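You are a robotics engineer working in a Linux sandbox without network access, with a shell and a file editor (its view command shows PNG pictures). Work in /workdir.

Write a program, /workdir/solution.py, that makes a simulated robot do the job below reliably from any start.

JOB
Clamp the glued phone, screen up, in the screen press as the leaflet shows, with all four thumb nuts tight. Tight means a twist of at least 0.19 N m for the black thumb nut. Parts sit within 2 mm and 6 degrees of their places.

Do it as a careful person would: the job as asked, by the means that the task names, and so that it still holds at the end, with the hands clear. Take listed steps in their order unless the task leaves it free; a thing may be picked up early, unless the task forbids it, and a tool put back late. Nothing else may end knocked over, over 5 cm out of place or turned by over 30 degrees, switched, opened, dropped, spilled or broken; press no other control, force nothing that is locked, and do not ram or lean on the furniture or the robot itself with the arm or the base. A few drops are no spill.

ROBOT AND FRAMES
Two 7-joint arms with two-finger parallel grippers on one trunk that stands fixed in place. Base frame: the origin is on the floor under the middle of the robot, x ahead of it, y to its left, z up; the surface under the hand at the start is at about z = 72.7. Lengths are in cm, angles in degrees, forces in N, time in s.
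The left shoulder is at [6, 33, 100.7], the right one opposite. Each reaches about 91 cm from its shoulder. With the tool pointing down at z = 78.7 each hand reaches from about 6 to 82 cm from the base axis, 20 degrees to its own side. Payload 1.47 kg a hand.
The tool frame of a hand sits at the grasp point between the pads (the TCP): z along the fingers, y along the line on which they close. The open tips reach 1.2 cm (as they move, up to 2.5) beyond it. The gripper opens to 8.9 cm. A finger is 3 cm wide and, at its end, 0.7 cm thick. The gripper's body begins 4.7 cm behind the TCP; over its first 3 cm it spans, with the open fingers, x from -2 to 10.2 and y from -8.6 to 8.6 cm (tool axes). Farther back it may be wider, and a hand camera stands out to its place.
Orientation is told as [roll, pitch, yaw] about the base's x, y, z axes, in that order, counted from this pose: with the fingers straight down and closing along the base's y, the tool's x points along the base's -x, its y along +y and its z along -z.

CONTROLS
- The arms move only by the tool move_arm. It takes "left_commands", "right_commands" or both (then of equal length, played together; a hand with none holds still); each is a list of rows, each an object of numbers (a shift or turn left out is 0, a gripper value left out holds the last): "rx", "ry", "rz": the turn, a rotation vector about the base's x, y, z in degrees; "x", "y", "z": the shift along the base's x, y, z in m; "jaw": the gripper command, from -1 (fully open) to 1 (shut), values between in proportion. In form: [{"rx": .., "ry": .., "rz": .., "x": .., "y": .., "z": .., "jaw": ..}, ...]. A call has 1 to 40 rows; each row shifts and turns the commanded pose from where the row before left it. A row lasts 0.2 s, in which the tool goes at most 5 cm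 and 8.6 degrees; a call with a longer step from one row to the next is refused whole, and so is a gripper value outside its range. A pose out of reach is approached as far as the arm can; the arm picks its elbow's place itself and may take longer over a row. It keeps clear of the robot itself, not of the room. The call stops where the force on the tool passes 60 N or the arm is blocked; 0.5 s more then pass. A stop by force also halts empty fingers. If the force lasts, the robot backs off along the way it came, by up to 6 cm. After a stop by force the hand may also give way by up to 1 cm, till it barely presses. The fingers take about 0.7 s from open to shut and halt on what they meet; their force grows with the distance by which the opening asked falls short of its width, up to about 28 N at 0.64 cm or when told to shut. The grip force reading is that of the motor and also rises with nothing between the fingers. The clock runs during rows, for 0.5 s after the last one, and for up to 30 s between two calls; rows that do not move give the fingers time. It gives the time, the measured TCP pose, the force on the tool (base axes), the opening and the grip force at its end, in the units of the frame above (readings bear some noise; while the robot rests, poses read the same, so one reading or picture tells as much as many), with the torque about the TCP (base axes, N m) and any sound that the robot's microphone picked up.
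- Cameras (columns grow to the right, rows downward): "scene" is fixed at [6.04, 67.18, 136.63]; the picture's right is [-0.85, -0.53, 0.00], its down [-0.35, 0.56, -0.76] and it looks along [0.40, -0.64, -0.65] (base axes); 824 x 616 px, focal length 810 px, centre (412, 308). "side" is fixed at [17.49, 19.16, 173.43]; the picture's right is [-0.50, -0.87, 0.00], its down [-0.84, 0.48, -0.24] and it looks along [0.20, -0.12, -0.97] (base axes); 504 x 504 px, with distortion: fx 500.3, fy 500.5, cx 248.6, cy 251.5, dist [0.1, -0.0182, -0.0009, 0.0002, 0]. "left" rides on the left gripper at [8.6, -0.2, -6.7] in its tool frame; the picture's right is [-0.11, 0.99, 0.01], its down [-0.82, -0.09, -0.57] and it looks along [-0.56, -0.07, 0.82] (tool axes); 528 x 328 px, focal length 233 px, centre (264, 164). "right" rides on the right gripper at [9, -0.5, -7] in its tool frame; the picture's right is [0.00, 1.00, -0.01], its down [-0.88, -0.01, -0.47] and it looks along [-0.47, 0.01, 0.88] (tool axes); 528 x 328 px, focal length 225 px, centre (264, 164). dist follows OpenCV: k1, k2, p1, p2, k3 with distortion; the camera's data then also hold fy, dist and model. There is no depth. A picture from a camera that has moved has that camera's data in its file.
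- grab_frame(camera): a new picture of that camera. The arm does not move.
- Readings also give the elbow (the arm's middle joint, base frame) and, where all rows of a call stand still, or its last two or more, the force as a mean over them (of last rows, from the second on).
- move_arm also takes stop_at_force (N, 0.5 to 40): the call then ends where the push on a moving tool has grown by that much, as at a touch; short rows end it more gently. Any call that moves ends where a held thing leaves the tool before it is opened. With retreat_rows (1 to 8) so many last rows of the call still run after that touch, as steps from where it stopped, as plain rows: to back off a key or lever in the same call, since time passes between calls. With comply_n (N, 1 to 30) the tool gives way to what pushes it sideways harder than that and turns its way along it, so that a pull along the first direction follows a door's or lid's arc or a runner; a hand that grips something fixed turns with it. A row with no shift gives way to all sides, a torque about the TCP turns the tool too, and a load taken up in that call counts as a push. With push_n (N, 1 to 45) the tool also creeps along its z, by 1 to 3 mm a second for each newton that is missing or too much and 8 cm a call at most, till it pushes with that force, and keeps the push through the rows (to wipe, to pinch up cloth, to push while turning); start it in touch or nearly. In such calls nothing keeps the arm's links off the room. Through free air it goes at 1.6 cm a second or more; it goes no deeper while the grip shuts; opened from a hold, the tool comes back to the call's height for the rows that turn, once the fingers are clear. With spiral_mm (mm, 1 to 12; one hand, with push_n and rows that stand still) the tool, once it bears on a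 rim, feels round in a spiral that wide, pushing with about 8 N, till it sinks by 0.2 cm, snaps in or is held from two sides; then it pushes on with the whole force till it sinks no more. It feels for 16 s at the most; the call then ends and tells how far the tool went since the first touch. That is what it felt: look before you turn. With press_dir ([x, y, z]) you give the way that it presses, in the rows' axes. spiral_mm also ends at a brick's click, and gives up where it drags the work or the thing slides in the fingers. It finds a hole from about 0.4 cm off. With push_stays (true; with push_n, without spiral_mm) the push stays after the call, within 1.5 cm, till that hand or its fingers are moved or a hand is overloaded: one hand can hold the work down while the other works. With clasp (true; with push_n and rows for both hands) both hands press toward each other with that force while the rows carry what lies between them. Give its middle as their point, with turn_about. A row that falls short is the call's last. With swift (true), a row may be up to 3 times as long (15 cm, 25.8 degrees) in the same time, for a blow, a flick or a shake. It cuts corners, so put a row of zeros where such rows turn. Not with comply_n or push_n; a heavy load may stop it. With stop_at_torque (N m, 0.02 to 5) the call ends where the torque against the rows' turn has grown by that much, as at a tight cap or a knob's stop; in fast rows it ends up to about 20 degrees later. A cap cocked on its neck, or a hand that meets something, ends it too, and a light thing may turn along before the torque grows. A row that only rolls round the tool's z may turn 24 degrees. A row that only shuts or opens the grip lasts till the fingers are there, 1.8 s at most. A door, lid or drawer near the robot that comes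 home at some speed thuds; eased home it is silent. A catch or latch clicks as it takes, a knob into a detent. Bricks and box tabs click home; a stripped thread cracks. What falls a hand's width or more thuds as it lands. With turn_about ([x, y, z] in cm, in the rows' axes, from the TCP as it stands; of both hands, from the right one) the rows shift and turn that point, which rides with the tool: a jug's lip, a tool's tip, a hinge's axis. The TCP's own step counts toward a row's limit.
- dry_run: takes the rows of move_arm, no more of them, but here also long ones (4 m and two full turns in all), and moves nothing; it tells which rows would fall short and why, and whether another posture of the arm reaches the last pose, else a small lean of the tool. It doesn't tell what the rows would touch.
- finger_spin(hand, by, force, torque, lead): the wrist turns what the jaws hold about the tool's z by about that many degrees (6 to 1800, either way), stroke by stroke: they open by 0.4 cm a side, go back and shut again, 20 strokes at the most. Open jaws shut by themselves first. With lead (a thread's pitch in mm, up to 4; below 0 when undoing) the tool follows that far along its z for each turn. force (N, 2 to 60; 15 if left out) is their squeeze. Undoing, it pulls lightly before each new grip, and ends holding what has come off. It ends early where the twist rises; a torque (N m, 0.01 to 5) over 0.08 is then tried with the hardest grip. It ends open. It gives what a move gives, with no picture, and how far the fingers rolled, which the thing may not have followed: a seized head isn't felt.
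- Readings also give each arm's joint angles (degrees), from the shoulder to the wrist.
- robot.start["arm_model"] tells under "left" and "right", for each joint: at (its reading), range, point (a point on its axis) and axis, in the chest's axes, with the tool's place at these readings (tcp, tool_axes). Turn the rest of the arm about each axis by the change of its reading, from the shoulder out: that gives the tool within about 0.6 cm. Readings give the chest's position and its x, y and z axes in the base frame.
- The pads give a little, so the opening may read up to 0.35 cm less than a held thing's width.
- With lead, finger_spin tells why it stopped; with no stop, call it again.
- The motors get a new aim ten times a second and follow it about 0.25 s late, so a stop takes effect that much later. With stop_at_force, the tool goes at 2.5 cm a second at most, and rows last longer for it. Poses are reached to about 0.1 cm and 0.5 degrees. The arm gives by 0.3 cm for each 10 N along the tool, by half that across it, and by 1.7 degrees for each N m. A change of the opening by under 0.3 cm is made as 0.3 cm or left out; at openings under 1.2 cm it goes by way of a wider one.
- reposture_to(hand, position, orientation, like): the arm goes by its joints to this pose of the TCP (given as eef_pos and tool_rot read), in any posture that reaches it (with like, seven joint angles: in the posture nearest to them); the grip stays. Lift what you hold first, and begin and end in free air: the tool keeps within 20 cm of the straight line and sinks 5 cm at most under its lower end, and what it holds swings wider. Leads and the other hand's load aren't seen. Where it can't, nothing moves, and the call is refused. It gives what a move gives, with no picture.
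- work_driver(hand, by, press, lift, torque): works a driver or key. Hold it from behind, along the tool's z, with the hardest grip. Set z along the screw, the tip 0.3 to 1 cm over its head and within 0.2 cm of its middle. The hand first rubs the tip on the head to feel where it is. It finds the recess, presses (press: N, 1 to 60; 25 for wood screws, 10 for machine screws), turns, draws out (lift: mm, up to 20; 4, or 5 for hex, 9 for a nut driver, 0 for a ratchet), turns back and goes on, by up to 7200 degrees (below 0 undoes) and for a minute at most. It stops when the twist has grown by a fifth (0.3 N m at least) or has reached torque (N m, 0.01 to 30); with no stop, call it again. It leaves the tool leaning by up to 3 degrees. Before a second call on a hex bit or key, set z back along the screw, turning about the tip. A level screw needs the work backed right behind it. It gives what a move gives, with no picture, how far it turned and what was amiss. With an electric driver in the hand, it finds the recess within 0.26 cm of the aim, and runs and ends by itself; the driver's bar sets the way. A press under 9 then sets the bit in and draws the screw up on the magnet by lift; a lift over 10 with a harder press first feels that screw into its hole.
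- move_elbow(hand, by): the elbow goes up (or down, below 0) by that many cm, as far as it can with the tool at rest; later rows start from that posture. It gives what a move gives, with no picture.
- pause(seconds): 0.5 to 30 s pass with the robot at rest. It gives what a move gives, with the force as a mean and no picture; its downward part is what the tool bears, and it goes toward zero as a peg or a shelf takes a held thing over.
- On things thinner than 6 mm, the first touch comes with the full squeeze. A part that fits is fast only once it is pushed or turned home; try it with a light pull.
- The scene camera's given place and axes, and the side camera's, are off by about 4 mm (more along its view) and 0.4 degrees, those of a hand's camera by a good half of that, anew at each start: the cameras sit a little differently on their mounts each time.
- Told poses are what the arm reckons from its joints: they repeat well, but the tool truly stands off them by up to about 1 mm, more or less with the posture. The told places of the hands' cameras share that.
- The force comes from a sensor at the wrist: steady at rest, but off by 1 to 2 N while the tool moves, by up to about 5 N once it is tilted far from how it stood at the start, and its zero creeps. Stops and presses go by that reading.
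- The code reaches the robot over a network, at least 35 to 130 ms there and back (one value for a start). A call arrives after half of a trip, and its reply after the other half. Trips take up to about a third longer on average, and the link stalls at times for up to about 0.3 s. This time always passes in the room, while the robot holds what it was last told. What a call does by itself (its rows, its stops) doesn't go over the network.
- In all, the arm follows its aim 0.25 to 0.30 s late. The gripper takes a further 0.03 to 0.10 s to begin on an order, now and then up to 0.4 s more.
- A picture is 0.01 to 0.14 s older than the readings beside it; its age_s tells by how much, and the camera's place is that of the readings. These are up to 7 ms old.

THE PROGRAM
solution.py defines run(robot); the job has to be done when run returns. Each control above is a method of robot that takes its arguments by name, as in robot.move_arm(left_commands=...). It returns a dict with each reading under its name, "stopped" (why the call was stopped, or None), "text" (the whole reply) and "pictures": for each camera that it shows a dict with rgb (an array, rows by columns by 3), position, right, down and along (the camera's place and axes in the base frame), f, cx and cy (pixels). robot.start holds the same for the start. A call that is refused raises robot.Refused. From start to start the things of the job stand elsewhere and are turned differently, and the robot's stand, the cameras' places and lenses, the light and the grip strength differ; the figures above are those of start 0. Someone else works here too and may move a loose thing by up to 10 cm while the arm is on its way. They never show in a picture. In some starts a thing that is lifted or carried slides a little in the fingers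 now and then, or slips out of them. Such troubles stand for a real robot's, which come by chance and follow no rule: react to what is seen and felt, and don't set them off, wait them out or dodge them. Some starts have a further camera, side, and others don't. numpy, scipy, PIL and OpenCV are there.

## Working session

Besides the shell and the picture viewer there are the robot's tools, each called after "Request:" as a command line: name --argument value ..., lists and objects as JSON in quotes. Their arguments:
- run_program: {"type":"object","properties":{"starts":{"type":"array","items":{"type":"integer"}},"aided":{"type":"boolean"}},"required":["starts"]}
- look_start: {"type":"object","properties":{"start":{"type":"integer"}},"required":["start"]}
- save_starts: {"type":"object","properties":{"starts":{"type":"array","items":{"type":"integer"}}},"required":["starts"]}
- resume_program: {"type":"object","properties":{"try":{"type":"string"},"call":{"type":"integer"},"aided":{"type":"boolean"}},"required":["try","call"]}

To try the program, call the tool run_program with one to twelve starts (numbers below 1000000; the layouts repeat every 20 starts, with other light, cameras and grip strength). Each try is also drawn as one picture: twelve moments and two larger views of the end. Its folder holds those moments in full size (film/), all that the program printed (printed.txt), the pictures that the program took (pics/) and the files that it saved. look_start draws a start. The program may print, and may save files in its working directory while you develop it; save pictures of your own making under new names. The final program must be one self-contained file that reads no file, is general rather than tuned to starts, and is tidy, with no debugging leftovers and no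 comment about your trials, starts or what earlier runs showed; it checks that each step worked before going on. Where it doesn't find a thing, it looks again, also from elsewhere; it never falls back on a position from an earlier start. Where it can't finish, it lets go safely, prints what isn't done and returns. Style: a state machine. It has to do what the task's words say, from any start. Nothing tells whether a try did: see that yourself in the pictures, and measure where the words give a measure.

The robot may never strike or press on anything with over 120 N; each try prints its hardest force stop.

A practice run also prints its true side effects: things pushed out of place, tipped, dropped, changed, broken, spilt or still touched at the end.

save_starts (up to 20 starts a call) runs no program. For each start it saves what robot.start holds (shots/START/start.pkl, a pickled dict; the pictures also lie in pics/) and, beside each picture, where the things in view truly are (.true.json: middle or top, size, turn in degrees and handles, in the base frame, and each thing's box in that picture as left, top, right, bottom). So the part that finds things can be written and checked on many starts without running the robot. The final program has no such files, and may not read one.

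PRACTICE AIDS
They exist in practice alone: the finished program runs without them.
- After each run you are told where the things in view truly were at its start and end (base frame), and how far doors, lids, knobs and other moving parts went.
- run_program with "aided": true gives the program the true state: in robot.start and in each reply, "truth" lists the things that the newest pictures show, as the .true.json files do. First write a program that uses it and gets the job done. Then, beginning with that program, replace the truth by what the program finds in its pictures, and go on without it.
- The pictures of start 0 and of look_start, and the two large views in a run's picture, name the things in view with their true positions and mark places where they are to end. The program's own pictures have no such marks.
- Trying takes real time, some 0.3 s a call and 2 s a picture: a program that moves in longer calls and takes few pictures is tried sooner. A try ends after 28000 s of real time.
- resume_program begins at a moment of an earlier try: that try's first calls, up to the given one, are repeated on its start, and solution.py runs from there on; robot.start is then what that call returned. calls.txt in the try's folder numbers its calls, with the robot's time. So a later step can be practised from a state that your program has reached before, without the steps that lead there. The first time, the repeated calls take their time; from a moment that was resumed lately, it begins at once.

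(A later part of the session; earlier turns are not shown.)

```bash
cd /workdir && ls && wc -l src/*.py solution.py && cat build.sh && cat x_tmp.py && cat sm.sh lg.sh
```

```text
__pycache__
ba.py
build.sh
crops.py
dbg.py
dev.py
e40.py
e41.py
ed.py
fing.py
fingfit.py
last.py
lg.sh
meas.py
montage.py
ortho.py
perr.py
pics
runs
rv.py
shots
sm.sh
solution.py
src
src_bak1
src_bak2
src_bak3
src_bak4
start0
t1.py
t10.py
t11.py
t12.py
t13.py
t14.py
t15.py
t16.py
t17.py
t18.py
t19.py
t2.py
t20.py
t21.py
t22.py
t23.py
t24.py
t25.py
t26.py
t27.py
t28.py
t29.py
t3.py
t30.py
t31.py
t32.py
t33.py
t34.py
t35.py
t36.py
t37.py
t38.py
t4.py
t5.py
t6.py
t7.py
t8.py
t9.py
tmp
x1.py
x2.py
x3.py
x4.py
x5.py
x6.py
x7.py
x8.py
x_near.py
x_pad.py
x_stop.py
x_tmp.py
x_wash.py
xlib.py
   105 src/p1_geometry.py
   261 src/p2_models.py
   270 src/p3_vision.py
   307 src/p4_bench.py
   189 src/p5_arm.py
   247 src/p6_plan.py
   660 src/p7_job.py
  2102 solution.py
  4141 total
#!/bin/bash
# [R=checkpoint] build.sh [extra.py] : debug build
cd /workdir
cat src/p1*.py dbg.py src/p[2-9]*.py $1 > solution.py
if [ -n "$R" ]; then sed -i "s#^RESUME = None#RESUME = '/workdir/$(ls $R | tail -1)'#" solution.py; fi
python -m py_compile solution.py

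_choose = Job.choose
def choose(self):
    return State.END if self.bench.due == STOP_AT else _choose(self)
Job.choose = choose
STOP_AT = "sleeve"
#!/bin/bash
# summary of the last (or given) batch
n=${1:-$(ls /workdir/runs | tail -1 | cut -c1-3)}
for d in /workdir/runs/${n}_*; do echo "== $(basename $d) $(grep STATE $d/log.txt | sed -n '1p;$p' | tr '\n' ' ')"; grep "SETBACK\|SLID\|dry" $d/log.txt | cut -c1-150; done
#!/bin/bash
d=${1:-$(ls /workdir/runs | tail -1)}
grep -v "STATE\|the force on the tool changed" /workdir/runs/$d/log.txt | sed 's/; the commanded pose.*//; s/  */ /g; s/\[ /[/g; s/ \]/]/g' | cut -c1-190
```

```bash
cd /workdir && cat src/p7_job.py
```

```text
# ---------------------------------------------------------------- the job

MAX_SETBACKS = 8  # in a row
MAX_SETBACKS = 4  #DBG
SEATED, TIGHT, TWIST = 0.14, 0.22, 0.28  # N m: a nut has met its washer; is surely tight; the aim


class State(Enum):
    SURVEY = auto()
    GAUGE = auto()
    CHOOSE = auto()
    SEARCH = auto()
    PICK = auto()
    SET_ASIDE = auto()
    INSERT = auto()
    PRESS_HOME = auto()
    STRAIGHTEN = auto()
    TIGHTEN = auto()
    CHECK = auto()
    RECOVER = auto()
    FINISH = auto()
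    END = auto()


class Job:
    """A state machine: each state is the method of its name, which gives the next state."""

    def __init__(self, robot):
        self.robot = robot
        self.state = State.SURVEY
        self.arms = [Arm(robot, "left"), Arm(robot, "right")]
        self.arm = self.arms[0]  # the one at work; the other rests
        self.bench = self.move = None
        self.held = None  # the pose of the part in the hand, in the tool frame
        self.perched = False  # whether a dowel was felt to stand on its hole's rim
        self.slack = []  # the nuts on the studs that are yet to be proved tight
        self.setbacks = 0  # since the last step that worked
        self.misses = 0  # grips tried since a part last got anywhere

    def run(self):
        while self.state is not State.END:
            name = self.state.name.lower()
            log("STATE", self.state.name, self.arm.readings.get("t"), time.strftime("%H:%M:%S")); checkpoint(self, self.state)  #DBG
            try:
                self.state = getattr(self, name)()
            except (Setback, self.robot.Refused, ValueError, LookupError, cv2.error) as trouble:
                print(f"{name}: {str(trouble)[:100]}")
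                log("SETBACK", trouble, "" if isinstance(trouble, Setback) else __import__("traceback").format_exc())  #DBG
                self.setbacks += 1
                if self.state is State.FINISH:
                    self.state = State.END
                else:
                    self.state = State.RECOVER if self.setbacks < MAX_SETBACKS else State.FINISH

    # ------------------------------------------------------------ means

    def aloft(self, pose):
        """The pose, raised till hand and part pass over the studs."""
        height = 15.0 if self.held is not None and self.move.part.kind == "pad" else 10.5
        return shifted(Z * max(0, self.bench.kit[2, 3] + height - pose[2, 3])) @ pose

    def route(self, arm, start, goal):
        """Poses from the start to above the goal, over the kit and clear of the leaflet."""
        for back in (0, 7, 14):
            stops = [start, self.aloft(start), self.aloft(goal)]
            if back:
                stops[2:2] = [shifted(-X * back) @ stop for stop in stops[1:]]
            poses = [pose for a, b in zip(stops, stops[1:]) for pose in arm.between(a, b)]
            gaps = [gap_to(HAND_BOXES, carry(inverse(pose), self.bench.leaflet)) for pose in poses]
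            if min(gaps) > min(2.0, gaps[0] - 0.1, gaps[-1] - 0.1):
                break
        return poses

    def travel(self, goal, width=None):
        stopped = self.arm.follow(self.route(self.arm, self.arm.pose, goal), width)
        self.arrive(self.aloft(goal), stopped)
        self.arm.tuck_elbow()

    def approach(self, goal, width=None):
        """Go straight to a pose among the things, with nothing to be touched on the way."""
        self.arrive(goal, self.arm.go(goal, width, step=0.4, stop_at_force=5))

    def arrive(self, goal, stopped):
        pose = self.arm.pose
        if stopped or distance(pose, goal) > 0.6 or np.linalg.norm(turn_between(pose, goal)) > 3:
            log("short", place_of(pose), place_of(goal), turn_between(pose, goal), self.arm.read("joint angles"))  #DBG
            raise Setback(stopped or "the hand fell short")

    def use(self, arm):
        if arm is not self.arm:
            self.travel(self.arm.home)
            self.arm.unwind()
            self.arm = arm

    def look(self):
        return self.bench.balance(self.arm.look())

    def overview(self, arm, offset=0.0):
        """Pictures of this arm's half of the bench, from above."""
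        self.use(arm)
        views = []
        for x, y in ((-7, 6), (-7, 28), (8, 26), (8, 4)):
            camera = place_of(self.bench.at(x + offset, (y + offset) * arm.side, 27))
            camera[1] = arm.side * max(arm.side * camera[1], -12)
            poses = [tool_pose(camera + X * dx, yaw, lean) @ shifted([-9, 0, 7]) for dx in (0, 4, -4, 8, -8)
                     for lean in (22, 12, 32, 0) for yaw in (180, 180 - 35 * arm.side)]
            pose = next((pose for pose in poses if Planner.strain(arm, pose) < 2.0), None)
            if pose is not None:
                self.travel(pose, FULL_OPEN)
                views.append(self.look())
        return views

    def sight_press(self, view, near, part):
        """Find the press anew behind a part, the most exactly about a place; tells if it's seen."""
        bench = self.bench
        view = view.behind([(bench.shapes[other.kind], other.pose, 0.15 if other is part else 0.05)
                            for other in bench.fitted + bench.loose + [part]])
        for doubt, enough in ((1, 0.7), (3, 0.5)):
            found = fit(bench.press, bench.base, [view], np.array([0.25, 0.25, 0]) * doubt,
                        (0.15, 0.15, 0.8 * doubt), pivot=place_of(near))
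            log("press", carry(found.pose @ inverse(bench.base), place_of(near)) - place_of(near), turn_between(bench.base, found.pose), found.score, round(found.length))  #DBG
            if found.score > enough:
                spot = carry(inverse(bench.base), place_of(near))
                bench.move_press(level(carry(found.pose, spot), yaw_of(found.pose)) @ shifted(-spot))
                return True
        return False

    def sight_held(self, view):
        """Measure how the part sits in the fingers, where it may have slid."""
        tool, kind = self.arm.pose, self.move.part.kind
        shape, guess = self.bench.shapes[kind], tool @ self.held
        if not self.has(kind):
            raise Setback(f"the {kind} has left the fingers")
        if kind == "pad":
            return self.sight_pad(view)
        if kind == "mould":  # it gives in the grip
            shape = shape.scaled([1, self.arm.width / (WIDTHS[kind] * self.bench.scale), 1])
        slide = (0.5, 0.04, 0.3), (0.5, 3 if kind in ROUND else 6, 0.7)
        still, slid = (fit(shape, guess, [view], *doubts, kind, 0.005, tool[:3, :3], carry(tool, Z * 2))
                       for doubts in ((0.04, 0.4), slide))
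        before, after = (view.project(carry(pose, shape.cloud)) for pose in (guess, slid.pose))
        log("held", *[x for f in (still, slid) for x in ((place_of(f.pose) - place_of(guess)) @ tool[:3, :3], turn_between(guess, f.pose) @ tool[:3, :3], f.score)])  #DBG
        if max(still.score, slid.score) < 0.45 and kind not in ROUND:
            raise Setback(f"the {kind} is not seen in the fingers")
        if slid.score > max(still.score + 0.12, 0.6) and np.linalg.norm(after - before, axis=1).mean() > 2:
            log("SLID", np.linalg.norm(after - before, axis=1).mean())  #DBG
            self.held = inverse(tool) @ slid.pose
        elif kind not in ROUND and still.score > 0.6:
            self.held = inverse(tool) @ still.pose

    def sight_pad(self, view):
        """The pad bends: only the hole in its short end tells how far it has slid."""
        guess, end = self.arm.pose @ self.held, copy.copy(self.bench.shapes["pad"])
        hole = np.sign(self.held[0, 0]) * HOLES[0][0] * self.bench.scale * X
        end.edges = end.edges[np.abs(end.edges[:, 0] - hole[0]) < 1.2]
        found = fit(end, shifted(-Z * 0.3) @ guess, [view], (0.4, 0.05, 0.4), (0, 8, 0.3), "pad",
                    axes=guess[:3, :3], pivot=carry(guess, hole))
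        slid = (carry(inverse(guess) @ found.pose, hole) - hole)[0]
        log("pad end", carry(inverse(guess) @ found.pose, hole) - hole, turn_between(guess, found.pose) @ guess[:3, :3], found.score)  #DBG
        if found.score < 0.6:
            raise Setback("the pad is not seen in the fingers")
        if abs(slid) > 0.3:
            self.held = self.held @ shifted(X * slid)

    def tool_for(self, goal):
        """The tool's pose that brings the held part to a pose."""
        part = self.arm.pose @ self.held
        turn = (swing_between(part[:3, 2], goal[:3, 2]) if self.move.part.kind in ROUND
                else turn_between(part, goal))
        return shifted(place_of(goal) - place_of(part)) @ turned(turn, place_of(part)) @ self.arm.pose

    def line_up(self, goal, height):
        """Bring the held part so high above its goal; gives the tool's pose for the goal."""
        bench, arm = self.bench, self.arm
        on_press = inverse(bench.base) @ goal
        for _ in range(4):
            view = self.look()
            self.sight_held(view)
            if distance(goal, bench.base) < 10:
                if not self.sight_press(view, goal, Part(self.move.part.kind, arm.pose @ self.held)):
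                    raise Setback("the press is not where it was seen")
                goal = bench.base @ on_press
            tool = self.tool_for(goal)
            if np.linalg.norm(turn_between(tool, self.move.place)) > 20:
                raise Setback(f"the {self.move.part.kind} has turned in the fingers")
            above = shifted(Z * height) @ tool
            if distance(above, arm.pose) < 0.4 and np.linalg.norm(turn_between(above, arm.pose)) < 2:
                break
            self.approach(shifted(Z * max(0, arm.above(above) - 1)) @ above)
            self.approach(above)
        return tool

    def hover(self, tool):
        """Each move ends a little off: repeat till the part is exactly over its goal."""
        arm, kind = self.arm, self.move.part.kind
        leeway = [0.6, 0.6, 5 if kind in ROUND else 0.4 if kind == "pad" else 0.15]
        for _ in range(8):
            if (np.abs(turn_between(arm.pose, tool)) < leeway).all():
                break
            self.approach(shifted(Z * 0.3) @ tool @ turned(Z * 1.5))
            self.approach(tool)
        aim = place_of(tool @ self.held)
        for height in (0, 0.25) * 4:
            self.approach(shifted(aim + Z * height - place_of(arm.pose @ self.held)) @ arm.pose)
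            if np.linalg.norm((aim - place_of(arm.pose @ self.held))[:2]) < 0.03:
                break

    def drape(self, tool):
        """Lay the pad's long, hanging end beyond its dowel; draw it on with the short end raised."""
        pad = tool @ self.held
        back = -np.sign(self.held[0, 0]) * pad[:3, 0]
        for out, up, pitch in ((3.2, 5.5, 0), (3.0, 1.4, 0), (2.0, 1.3, 15), (0.3, 1.0, 15), (0.1, 0.6, 0)):
            raised = turned(np.cross(Z, back) * pitch, place_of(pad) - 1.2 * back) @ tool
            self.approach(shifted(back * out + Z * up) @ raised)

    def lower(self, tool, depth):
        """Bring the held part down, from so high over its seat; at a rim, feel for the way in."""
        arm, kind = self.arm, self.move.part.kind
        def note(n): log(n, place_of(arm.pose @ self.held) - place_of(tool @ self.held), turn_between(tool, arm.pose), "depth", depth, arm.read("force"), arm.readings["t"])  #DBG
        rings = dict(mould=[0.08], plate=[0.08], phone=[0.07, 0.14]).get(kind, [])
        for nudge in np.vstack([0 * X] + [compass(6) * radius for radius in rings]):
            if nudge.any():
                arm.shift(Z * 0.5)
            self.hover(shifted(nudge + Z * (depth + 0.3)) @ tool)
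            arm.bear_down(3, 2.0)
            note("entry")  #DBG
            if arm.above(tool) < depth - 0.2:
                break
            arm.picture()  #DBG
        else:
            arm.bear_down(10, 0.6, spiral_mm=3)
            note("spiral")  #DBG
        enough = dict(pad=0.35, nut=THREAD + 0.3).get(kind, 0.25)
        if arm.above(tool) > enough - 0.1:
            arm.bear_down(5, 1.6 + 0.8 * arm.above(tool), comply_n=2)
            note("sunk")  #DBG
        if kind in ("sleeve", "plate", "washer", "nut") and arm.above(tool) > enough - 0.05:
            arm.bear_down(10, 0.6, spiral_mm=2)  # it has caught on a stud
            note("ledge")  #DBG
        if arm.above(tool) > enough:
            arm.picture()  #DBG
            raise Setback(f"the {kind} did not go down")

    def twist_in(self, tool, depth):
        """Start the dowel in its hole. Where it binds, twist it: at some turn it slides home."""
        arm, axis = self.arm, place_of(tool @ self.held)
        def note(n, *a): log(n, place_of(arm.pose @ self.held) - place_of(tool @ self.held), turn_between(tool, arm.pose), arm.read("force"), arm.twist_about(axis), *a)  #DBG
        self.hover(shifted(Z * (depth + 0.3)) @ tool)
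        arm.bear_down(3, 2.0)
        note("first")  #DBG
        started = np.clip(arm.above(tool) - 0.12, 0.2, depth - 0.2)
        if arm.above(tool) > started:
            arm.bear_down(9, 2.4)
            note("entry")  #DBG
        if arm.above(tool) > started:
            arm.bear_down(10, 0.6, spiral_mm=6 if self.setbacks else 3)
            note("spiral")  #DBG
        if arm.above(tool) > started:
            raise Setback("the dowel did not find its hole")
        axis = place_of(arm.pose @ self.held)
        angles = Planner(self.bench, self.arms, "dowel").swivel(arm, axis)
        at = angles.index(0)
        for _ in range(7):
            if arm.above(tool) < 0.12 or len(angles) == 1:
                break
            if at == len(angles) - 1:
                start, at = turned(Z * (angles[0] - angles[at]), axis) @ arm.pose, 0
                arm.set_width(arm.width + 0.8)
                self.approach(start)
                self.grip("dowel")
            step, at = angles[at + 1] - angles[at], at + 1
            arm.bear_down(6, 1.2, [turned(Z * step * share, axis) @ arm.pose for share in (0.5, 1)])
            note("turn", angles[at])  #DBG

    def touches(self, point, arms=None):
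        return Planner(self.bench, arms or self.arms, "dowel").touches(point, self.arm)

    def touch(self, ways, force):
        """Feel for a point with shut fingertips; gives how far above it they met something."""
        arm, tool = cheapest(ways)
        self.use(arm)
        if distance(arm.pose, tool) > 4 or arm.width > 0.2:
            self.travel(tool)
            arm.set_width(0)
        self.approach(shifted(Z * 1.3) @ tool)
        if not arm.feel(shifted(-Z * 1.3) @ tool, force, 0.08):
            raise Setback("the fingertips met nothing")
        log("touch", arm.name, place_of(arm.pose) - place_of(tool), tool_yaw(tool), np.degrees(np.arcsin(tool[2, 0])))  #DBG
        return arm.above(tool)

    def grip(self, kind):
        """Shut the fingers on a part; tells whether they have it."""
        self.arm.set_width(WIDTHS[kind] * self.bench.scale - (0.6 if kind in SOFT else 0.8))
        return self.has(kind)

    def has(self, kind):
< truncated lines 297-379 >
...t, [view], doubt, 1.0, kind)
            log("check", kind, place_of(found.pose) - place_of(seat), turn_between(seat, found.pose), found.score, self.arm.readings["t"])  #DBG
            if found.score > (0.78 if kind == "pad" else 0.62) and distance(found.pose, seat) < leeway:
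                return True
        return False

    # ------------------------------------------------------------ states

    def survey(self):
        """Calibrate the cameras, and find the kit, the leaflet and the table."""
        for arm in self.arms:
            way = place_of(arm.home) - 7 * arm.side * Y - place_of(arm.pose)
            arm.follow([shifted(way * s) @ arm.pose for s in spread(0, 1, 4 / (1 + np.linalg.norm(way)))[1:]])
        for arm in self.arms:
            arm.unwind()
        views = []
        for arm in self.arms:
            shots = []
            for x, y, lean, width in ((56, 26, 25, FULL_OPEN), (58, 8, 30, 1.2), (50, 2, 15, 4.0), (46, 16, 10, 6.5)):
                arm.go(tool_pose([x, y * arm.side, 103], 180, lean), width)
                shots.append((arm.picture(), arm.pose, arm.width))
            arm.go(arm.home)
            arm.unwind()
            arm.calibrate(shots)
            views += [arm.view_of(*shot) for shot in shots]
        bench = Bench.find(views)
        if bench is None or not bench.find_leaflet([bench.balance(view) for view in views][1::4]):
            raise Setback("the press or its leaflet is not to be seen")
        log("bench", place_of(bench.kit), yaw_of(bench.kit), bench.scale)  #DBG
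        bench.find_table(views)
        self.bench = bench
        return State.GAUGE

    def gauge(self):
        """Each hand feels how high the press is and sees it from close by; then they agree."""
        bench, fits = self.bench, {}
        for arm in self.arms:
            ways = [way for way in self.touches(place_of(bench.at(-2, 3.5 * arm.side, 0)), [arm]) if way[0] < 6]
            if not ways:
                continue
            kit, views = shifted(Z * self.touch(ways, 3)) @ bench.kit, []
            for way in ([0, 0, 7], [-2, 0, 5]):
                self.travel(shifted(way) @ arm.pose)
                arm.set_width(FULL_OPEN)
                views.append(self.look())
            fits[arm] = fit(bench.press, kit, views, (0.3, 0.3, 0), (0.2, 0.2, 0.5), stretch=0.02, pivot=place_of(kit))
            log("gauge", arm.name, place_of(fits[arm].pose), yaw_of(fits[arm].pose), fits[arm].scale, fits[arm].score)  #DBG
        if min((found.score for found in fits.values()), default=0) < 0.6:
            raise Setback("the press is not where it was seen")
        *place, yaw, scale = np.mean([[*place_of(found.pose), yaw_of(found.pose), found.scale]
                                      for found in fits.values()], axis=0)
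        for arm, found in fits.items():
            arm.offset = arm.offset + place - place_of(found.pose)
        bench.kit = bench.base = level(place, yaw)
        bench.set_scale(bench.scale * scale)
        bench.gauged = True
        return State.SEARCH

    def search(self):
        """Look over the whole bench, each time from other places."""
        offset = (0, -4, 4)[self.setbacks % 3]
        arms = sorted(self.arms, key=lambda arm: arm is not self.arm)
        views = [view for arm in arms for view in self.overview(arm, offset)]
        self.bench.find_press(views)
        self.bench.take_stock(views)
        return State.CHOOSE

    def choose(self):
        """Decide which part goes next, with which hand and grip."""
        kind = self.bench.due
        if self.slack or kind is None:
            return State.TIGHTEN if self.slack else State.FINISH
        planner = Planner(self.bench, self.arms, kind)
        parts = [part for part in self.bench.loose if part.kind == kind]
        for part in parts:
            if self.bench.seat_of(part) is not None and not self.perched:
                self.move = Move(part, seat=self.bench.seat_of(part))
                return State.PRESS_HOME if kind == "dowel" else State.CHECK
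        chance = np.random.default_rng(self.setbacks)  # after setbacks, other ways get their turn

        def rank(move):
            return move.cost + 0.3 * (move.arm is not self.arm) + chance.uniform(0, 2 * max(self.setbacks - 1, 0))

        for relays in np.roll(range(3), -(self.misses // 3)):  # a grip that keeps failing is left
            moves = [move for part in parts for move in planner.moves(part, relays)]
            for move in sorted(moves, key=rank)[:8]:
                self.use(move.arm)
                poses = (self.route(move.arm, move.arm.pose, move.pick) + [move.pick] * 3
                         + self.route(move.arm, move.pick, move.place) + [move.place])
                if move.arm.can_follow(poses):
                    self.move = move
                    log("MOVE", kind, move.arm.name, move.cost, "relays", relays, self.bench.middle(move.part), "yaw/lean", np.array([tool_yaw(move.pick) % 360, np.degrees(np.arcsin(move.pick[2, 0])), tool_yaw(move.place) % 360, np.degrees(np.arcsin(move.place[2, 0]))]).round(), "seat", move.seat)  #DBG
                    return State.PICK
        raise Setback(f"no {kind} is within reach" if parts else f"no {kind} is to be seen")

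    def pick(self):
        """Measure the part from close by, grip it and lift it."""
        arm, bench, move = self.arm, self.bench, self.move
        part, width = move.part, WIDTHS[move.part.kind] * bench.scale
        grasp = move.grip.tool
        part.pose = move.pick @ inverse(grasp)  # the one of its like poses that the grip is made for
        self.perched, self.misses = False, self.misses + 1
        for share in (1, 0.5, 0):  # a hand that is to lean back looks from as upright as it can
            upright = turned(Y * share * max(0, -tool_lean(move.pick)))
            lookout = shifted(Z * 3) @ move.pick @ upright
            if tool_lean(move.pick) > -3 or arm.can_follow(self.route(arm, arm.pose, lookout) + [lookout]):
                break
        self.travel(lookout, min(width + 3, FULL_OPEN))
        views = []
        for doubt, height in ((2.0, 3.0), (0.7, None)):
            views.append(self.look())
            seen = bench.measure(part, bench.blind(part.kind, views), doubt)
            latest = bench.measure(seen, bench.blind(part.kind, views[-1:]), 0.3)
            log("seen", bench.middle(seen) - bench.middle(part), tilt_of(seen.pose), np.array(seen.detail), bench.middle(latest) - bench.middle(seen), latest.quality)  #DBG
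            if latest.quality < dict(phone=0.65, pad=0.5, washer=0.3).get(part.kind, 0.4):
                raise Setback(f"the {part.kind} is not where it was seen")
            part.pose = seen.pose
            if height:
                self.approach(shifted(Z * height) @ part.pose @ grasp @ upright)
        tool = self.reach_down(part.pose @ grasp, part.kind)
        if not self.grip(part.kind):
            raise Setback(f"the fingers did not get the {part.kind}")
        log("grip", arm.width - width, arm.read("grip_force"), arm.read("force"))  #DBG
        move.pick = arm.pose
        miss = inverse(arm.pose) @ tool  # across the pads, the grip has made up for it
        self.held = (shifted(place_of(miss) * [1, 0, 1]) @ turned(Y * turn_between(np.eye(4), miss))
                     @ inverse(grasp))
        bench.loose.remove(part)
        if arm.shift(Z * 1.5, 0.4) or not self.has(part.kind):
            raise Setback(f"the {part.kind} did not come up")
        return State.SET_ASIDE if move.seat is None else State.INSERT

    def set_aside(self):
        """Put the part down where it can be taken with another grip or hand."""
        move = self.move
        self.travel(move.place)
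        self.put_down(self.line_up(move.goal, 1.2))
        self.bench.loose.append(Part(move.part.kind, move.goal))
        self.arm.shift(Z * 3)
        self.misses = 0
        return State.CHOOSE

    def insert(self):
        """Carry the part to its seat, lower it there and let go."""
        move, kind = self.move, self.move.part.kind
        self.travel(move.place)
        depth = self.bench.entry(kind) - move.goal[2, 3]
        tool = self.line_up(move.goal, depth + (5.5 if kind == "pad" else 0.8))
        if kind == "pad":
            self.drape(shifted(Z * depth) @ tool)
        (self.twist_in if kind == "dowel" else self.lower)(tool, depth)
        self.release(kind)
        self.arm.shift(Z * 3, 1.0)
        return State.PRESS_HOME if kind in ("dowel", "pad") else State.CHECK

    def press_home(self):
        """Feel that a dowel is down, or that both come through the pad; else press till it's so."""
        bench, kind = self.bench, self.move.part.kind
        pressed = False
        for number in [self.move.seat] if kind == "dowel" else range(len(HOLES)):
            ways = self.touches(carry(bench.seat("dowel", number), Z * HEIGHTS["dowel"] * bench.scale))
            height = self.touch(ways, 4)
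            self.perched = kind == "dowel" and height > HOLE_DEPTH - 0.2
            for enough, force in ((0.1, 25), (0.12, 45), (0.2, 45)) if kind == "dowel" else ((0.35, 8),):
                if height < enough or self.perched:
                    break
                self.arm.bear_down(force, 5, **dict(comply_n=1) if kind == "dowel" else dict(spiral_mm=4))
                self.arm.bear_down(1, 2.5, comply_n=1)
                self.arm.shift(Z * 1.2)
                height, pressed = self.touch(ways, 4), True
            if not -0.22 < height < (0.22 if kind == "dowel" else 0.35):
                raise Setback(f"the {kind} is not home")
        return State.STRAIGHTEN if pressed and kind == "dowel" else State.CHECK

    def straighten(self):
        """A tight dowel keeps any lean that it got: pinch it upright from two directions."""
        bench, seat = self.bench, self.move.seat
        dowel = Part("dowel", bench.seat("dowel", seat))
        arm, *tools = Planner(bench, self.arms, "dowel").pinches(dowel, self.arm)
        self.use(arm)
        for grasp in inverse(dowel.pose) @ tools:
            self.travel(dowel.pose @ grasp, WIDTHS["dowel"] + PLAY)
            self.approach(shifted(Z * 3) @ dowel.pose @ grasp)
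            self.sight_press(self.look(), dowel.pose, dowel)
            self.approach(bench.seat("dowel", seat) @ grasp)
            if not self.grip("dowel"):
                raise Setback("the dowel is not in its hole")
            log("pinch", round(tool_yaw(arm.pose)), arm.width, arm.read("force"))  #DBG
            self.release("dowel")
            arm.shift(Z * 3, 1.0)
        arm.picture()  #DBG
        return State.CHECK

    def check(self):
        """Count the part as fitted if it is seen in its place; a dowel has been felt there."""
        bench, move = self.bench, self.move
        kind = move.part.kind
        part = Part(kind, bench.seat(kind, move.seat), seat=move.seat)
        if not (kind == "dowel" or (self.shows(part, THREAD, 0.5) if kind == "nut" else self.shows(part))):
            raise Setback(f"the {kind} is not seen in its place")
        bench.fitted.append(part)
        bench.move_press(bench.base)
        if kind == "nut":  # after the last one, the others are tried once more
            nuts = [other for other in bench.fitted if other.kind == kind]
            self.slack = [part] if bench.due else nuts[::-1]
        self.setbacks = self.misses = 0
        return State.CHOOSE

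    def tighten(self):
        """Run a nut down stroke by stroke, till it stands against the full twist."""
        nut = self.slack[0]
        for arm, stroke in Planner(self.bench, self.arms, "nut").strokes(nut, self.arm):
            self.use(arm)
            if arm.can_follow(self.route(arm, arm.pose, stroke[0]) + stroke):
                break
        else:
            raise Setback("a nut is out of reach")
        self.travel(stroke[0], WIDTHS["nut"] * self.bench.scale + PLAY)
        self.approach(stroke[0])
        angle, seated, passes = NOTCH * (len(stroke) - 1), nut.snug, 0
        drift = np.zeros(3)  # where the stud is felt to be, from where it was seen
        for _ in range(6 + int(1.6 * 360 * THREAD / PITCH / angle)):
            axis = place_of(nut.pose) + drift
            zero, push = arm.twist_about(axis), -arm.read("force")
            if not self.grip("nut"):
                self.slack.remove(nut)
                self.bench.fitted.remove(nut)
                raise Setback("the nut is not on its stud")
            push += arm.read("force")
            if seated:
                twist = self.wring(axis, zero)
                seated, passes = twist > SEATED, passes + (twist >= TIGHT)
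                if twist >= TWIST or passes == 2:  # else the pads slip before that
                    break
            else:
                nut.run += PITCH * angle / 360
                seated = bool(self.sweep(angle, axis, nut.run < 0.96 * THREAD, stop_at_torque=SEATED))
                log("stroke", place_of(arm.pose) - place_of(stroke[-1]), round(tool_yaw(arm.pose) % 360), push, arm.read("force"), drift[:2], arm.readings["t"])  #DBG
            push += arm.read("force")
            self.release("nut")
            drift += GIVE * (push - arm.read("force")) / 2 * [1, 1, 0]
            back = NOTCH * np.argmin([np.linalg.norm(turn_between(arm.pose, tool)) for tool in stroke])
            start = shifted(drift) @ stroke[0]
            self.arrive(start, self.sweep(-back, axis, True, [start]))
        else:
            raise Setback("the nut does not get tight")
        self.release("nut")
        arm.shift(Z * 2, 1.0)
        if not (nut.snug or self.shows(nut)):
            raise Setback("the nut is not down on its washer")
        nut.snug = True
        self.slack.remove(nut)
        self.setbacks = 0
        return State.CHOOSE

    def recover(self):
        """Try once more with a part that is still held; else empty the hand and look again."""
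        if self.bench is None:
            return State.SURVEY
        if (self.held is not None and self.move.seat is not None and self.setbacks % 2
                and self.has(self.move.part.kind) and self.rise()):
            return State.INSERT
        self.empty_hand()
        return State.SEARCH if self.bench.gauged else State.SURVEY

    def finish(self):
        """Tell what is left undone, and take the hands away."""
        if self.bench is None:
            print("Not done: the press was not found, so nothing is fitted.")
            return State.END
        undone = [f"{len(seats)} x {kind} to fit" for kind in ORDER if (seats := self.bench.free_seats(kind))]
        undone += [f"{len(self.slack)} x nut to prove tight"] * bool(self.slack)
        print(f"Not done: {', '.join(undone)}." if undone else "The phone is clamped.")
        self.empty_hand()
        self.travel(self.arm.home)
        return State.END


def run(robot):
    robot = Counted(robot)  #DBG
    if RESUME: return resume(robot)  #DBG
    Job(robot).run()
```

```bash
cd /workdir && sed -n 295,382p src/p7_job.py
```

```text
    def has(self, kind):
        """Whether the opening suits a held part; soft ones give so much that it takes a look too."""
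        squeeze = WIDTHS[kind] * self.bench.scale - self.arm.width
        return not self.arm.lost and -0.25 < squeeze < (1.0 if kind in SOFT else 0.4)

    def reach_down(self, tool, kind):
        """Lower the open fingers round a part; gives the pose that suits it, by feel if it lies flat."""
        arm, width = self.arm, WIDTHS[kind] * self.bench.scale
        tips = carry(tool, corners_of(finger_boxes(width)))
        flat = kind in ROUND and (tips[:, 2] - self.bench.ground(tips)).min() < SKIN + 0.15
        self.approach(shifted(Z * 2.5) @ tool, width + PLAY)
        met = arm.feel(shifted(Z * 0.3 * flat) @ tool, 4, 0.25)
        if flat and not met:
            arm.feel(shifted(-Z * 0.25) @ tool, 3, 0.06)
        log("down", place_of(arm.pose) - place_of(tool), flat)  #DBG
        if distance(arm.pose, tool) > 0.35:
            raise Setback(f"something is in the way of the fingers at the {kind}")
        if flat:
            tool = shifted(Z * arm.above(tool)) @ tool
            arm.shift(Z * 0.1)
        return tool

    def release(self, kind):
        self.arm.set_width(WIDTHS[kind] * self.bench.scale + PLAY - 0.3)
        self.held = None

    def put_down(self, tool):
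        """Lower the held part till it rests, at about this pose of the tool, and let go."""
        self.arm.feel(shifted(Z * 0.5) @ tool, 5, 0.4)
        self.arm.feel(shifted(-Z * 0.5) @ tool, 3, 0.06)
        log("put down", place_of(self.arm.pose) - place_of(tool))  #DBG
        self.release(self.move.part.kind)

    def rise(self):
        """Draw the hand straight up; tells whether it came free."""
        return not self.arm.feel(self.aloft(self.arm.pose), 12, 0.5)

    def empty_hand(self):
        """Put a held part back, or leave it where it sticks, and get the hand clear."""
        arm, move = self.arm, self.move
        if self.held is not None and self.has(move.part.kind) and self.rise():
            arm.follow(self.route(arm, arm.pose, move.pick))
            self.put_down(shifted(-Z * arm.above(move.pick)) @ arm.pose)
        else:
            arm.set_width(arm.width + 1.0)
        self.held = None
        self.rise()

    def sweep(self, angle, axis, fast, then=(), **options):
        """Turn the hand clockwise round a stud, and go on; gives why it was stopped, or None."""
        start = self.arm.pose
        if fast and start[2, 2] < -0.999:  # a mere roll may go in long steps
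            poses = [start @ turned(Z * angle * s) for s in spread(0, 1, 22.6 / (abs(angle) + 0.1))]
        else:
            poses = [shifted(-Z * PITCH * angle * s / 360) @ turned(-Z * angle * s, axis) @ start
                     for s in spread(0, 1, 7.6 / (abs(angle) + 0.1))]
        return self.arm.follow(poses[1:] + list(then), **options)

    def wring(self, axis, zero):
        """Turn the gripped nut bit by bit, up to the full twist; gives the most that it bore."""
        arm, start, twists = self.arm, self.arm.pose, [0.0]
        while twists[-1] < TWIST and turn_between(arm.pose, start)[2] < 44 and len(twists) < 25:
            arm.follow([turned(-Z * np.clip(25 * (TWIST - twists[-1]), 2, 5), axis) @ arm.pose])
            twists.append(arm.twist_about(axis) - zero)
            if "crack" in arm.readings["text"]: log("CRACK")  #DBG
        log("wring", turn_between(start, arm.pose)[2], np.array(twists[1:]), arm.read("force"))  #DBG
        return max(twists)

    def shows(self, part, height=0.0, leeway=0.25):
        """Whether a picture, from here or else from aside, shows a part so high over its seat."""
        bench, kind, start = self.bench, part.kind, self.arm.pose
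        if np.linalg.norm((start - part.pose)[:2, 3]) > 4:
            arm, start = cheapest(self.touches(place_of(part.pose) + 5 * Z))
            self.use(arm)
        for way in (0 * X, -4 * X + 3 * Y, -4 * X - 3 * Y):
            self.travel(shifted(way) @ start)
            if kind not in ROUND:
                self.arm.set_width(FULL_OPEN)
            view = self.look()
            if not self.sight_press(view, part.pose, part):
                continue
            seat = shifted(Z * height) @ bench.seat(kind, part.seat)
            doubt = dict(nut=(0.03, 0.03, 0.3), pad=(0.4, 0.3, 0)).get(kind, (0.2, 0.2, 0))
            found = fit(bench.shapes[kind], seat, [view], doubt, 1.0, kind)
            log("check", kind, place_of(found.pose) - place_of(seat), turn_between(seat, found.pose), found.score, self.arm.readings["t"])  #DBG
            if found.score > (0.78 if kind == "pad" else 0.62) and distance(found.pose, seat) < leeway:
                return True
```

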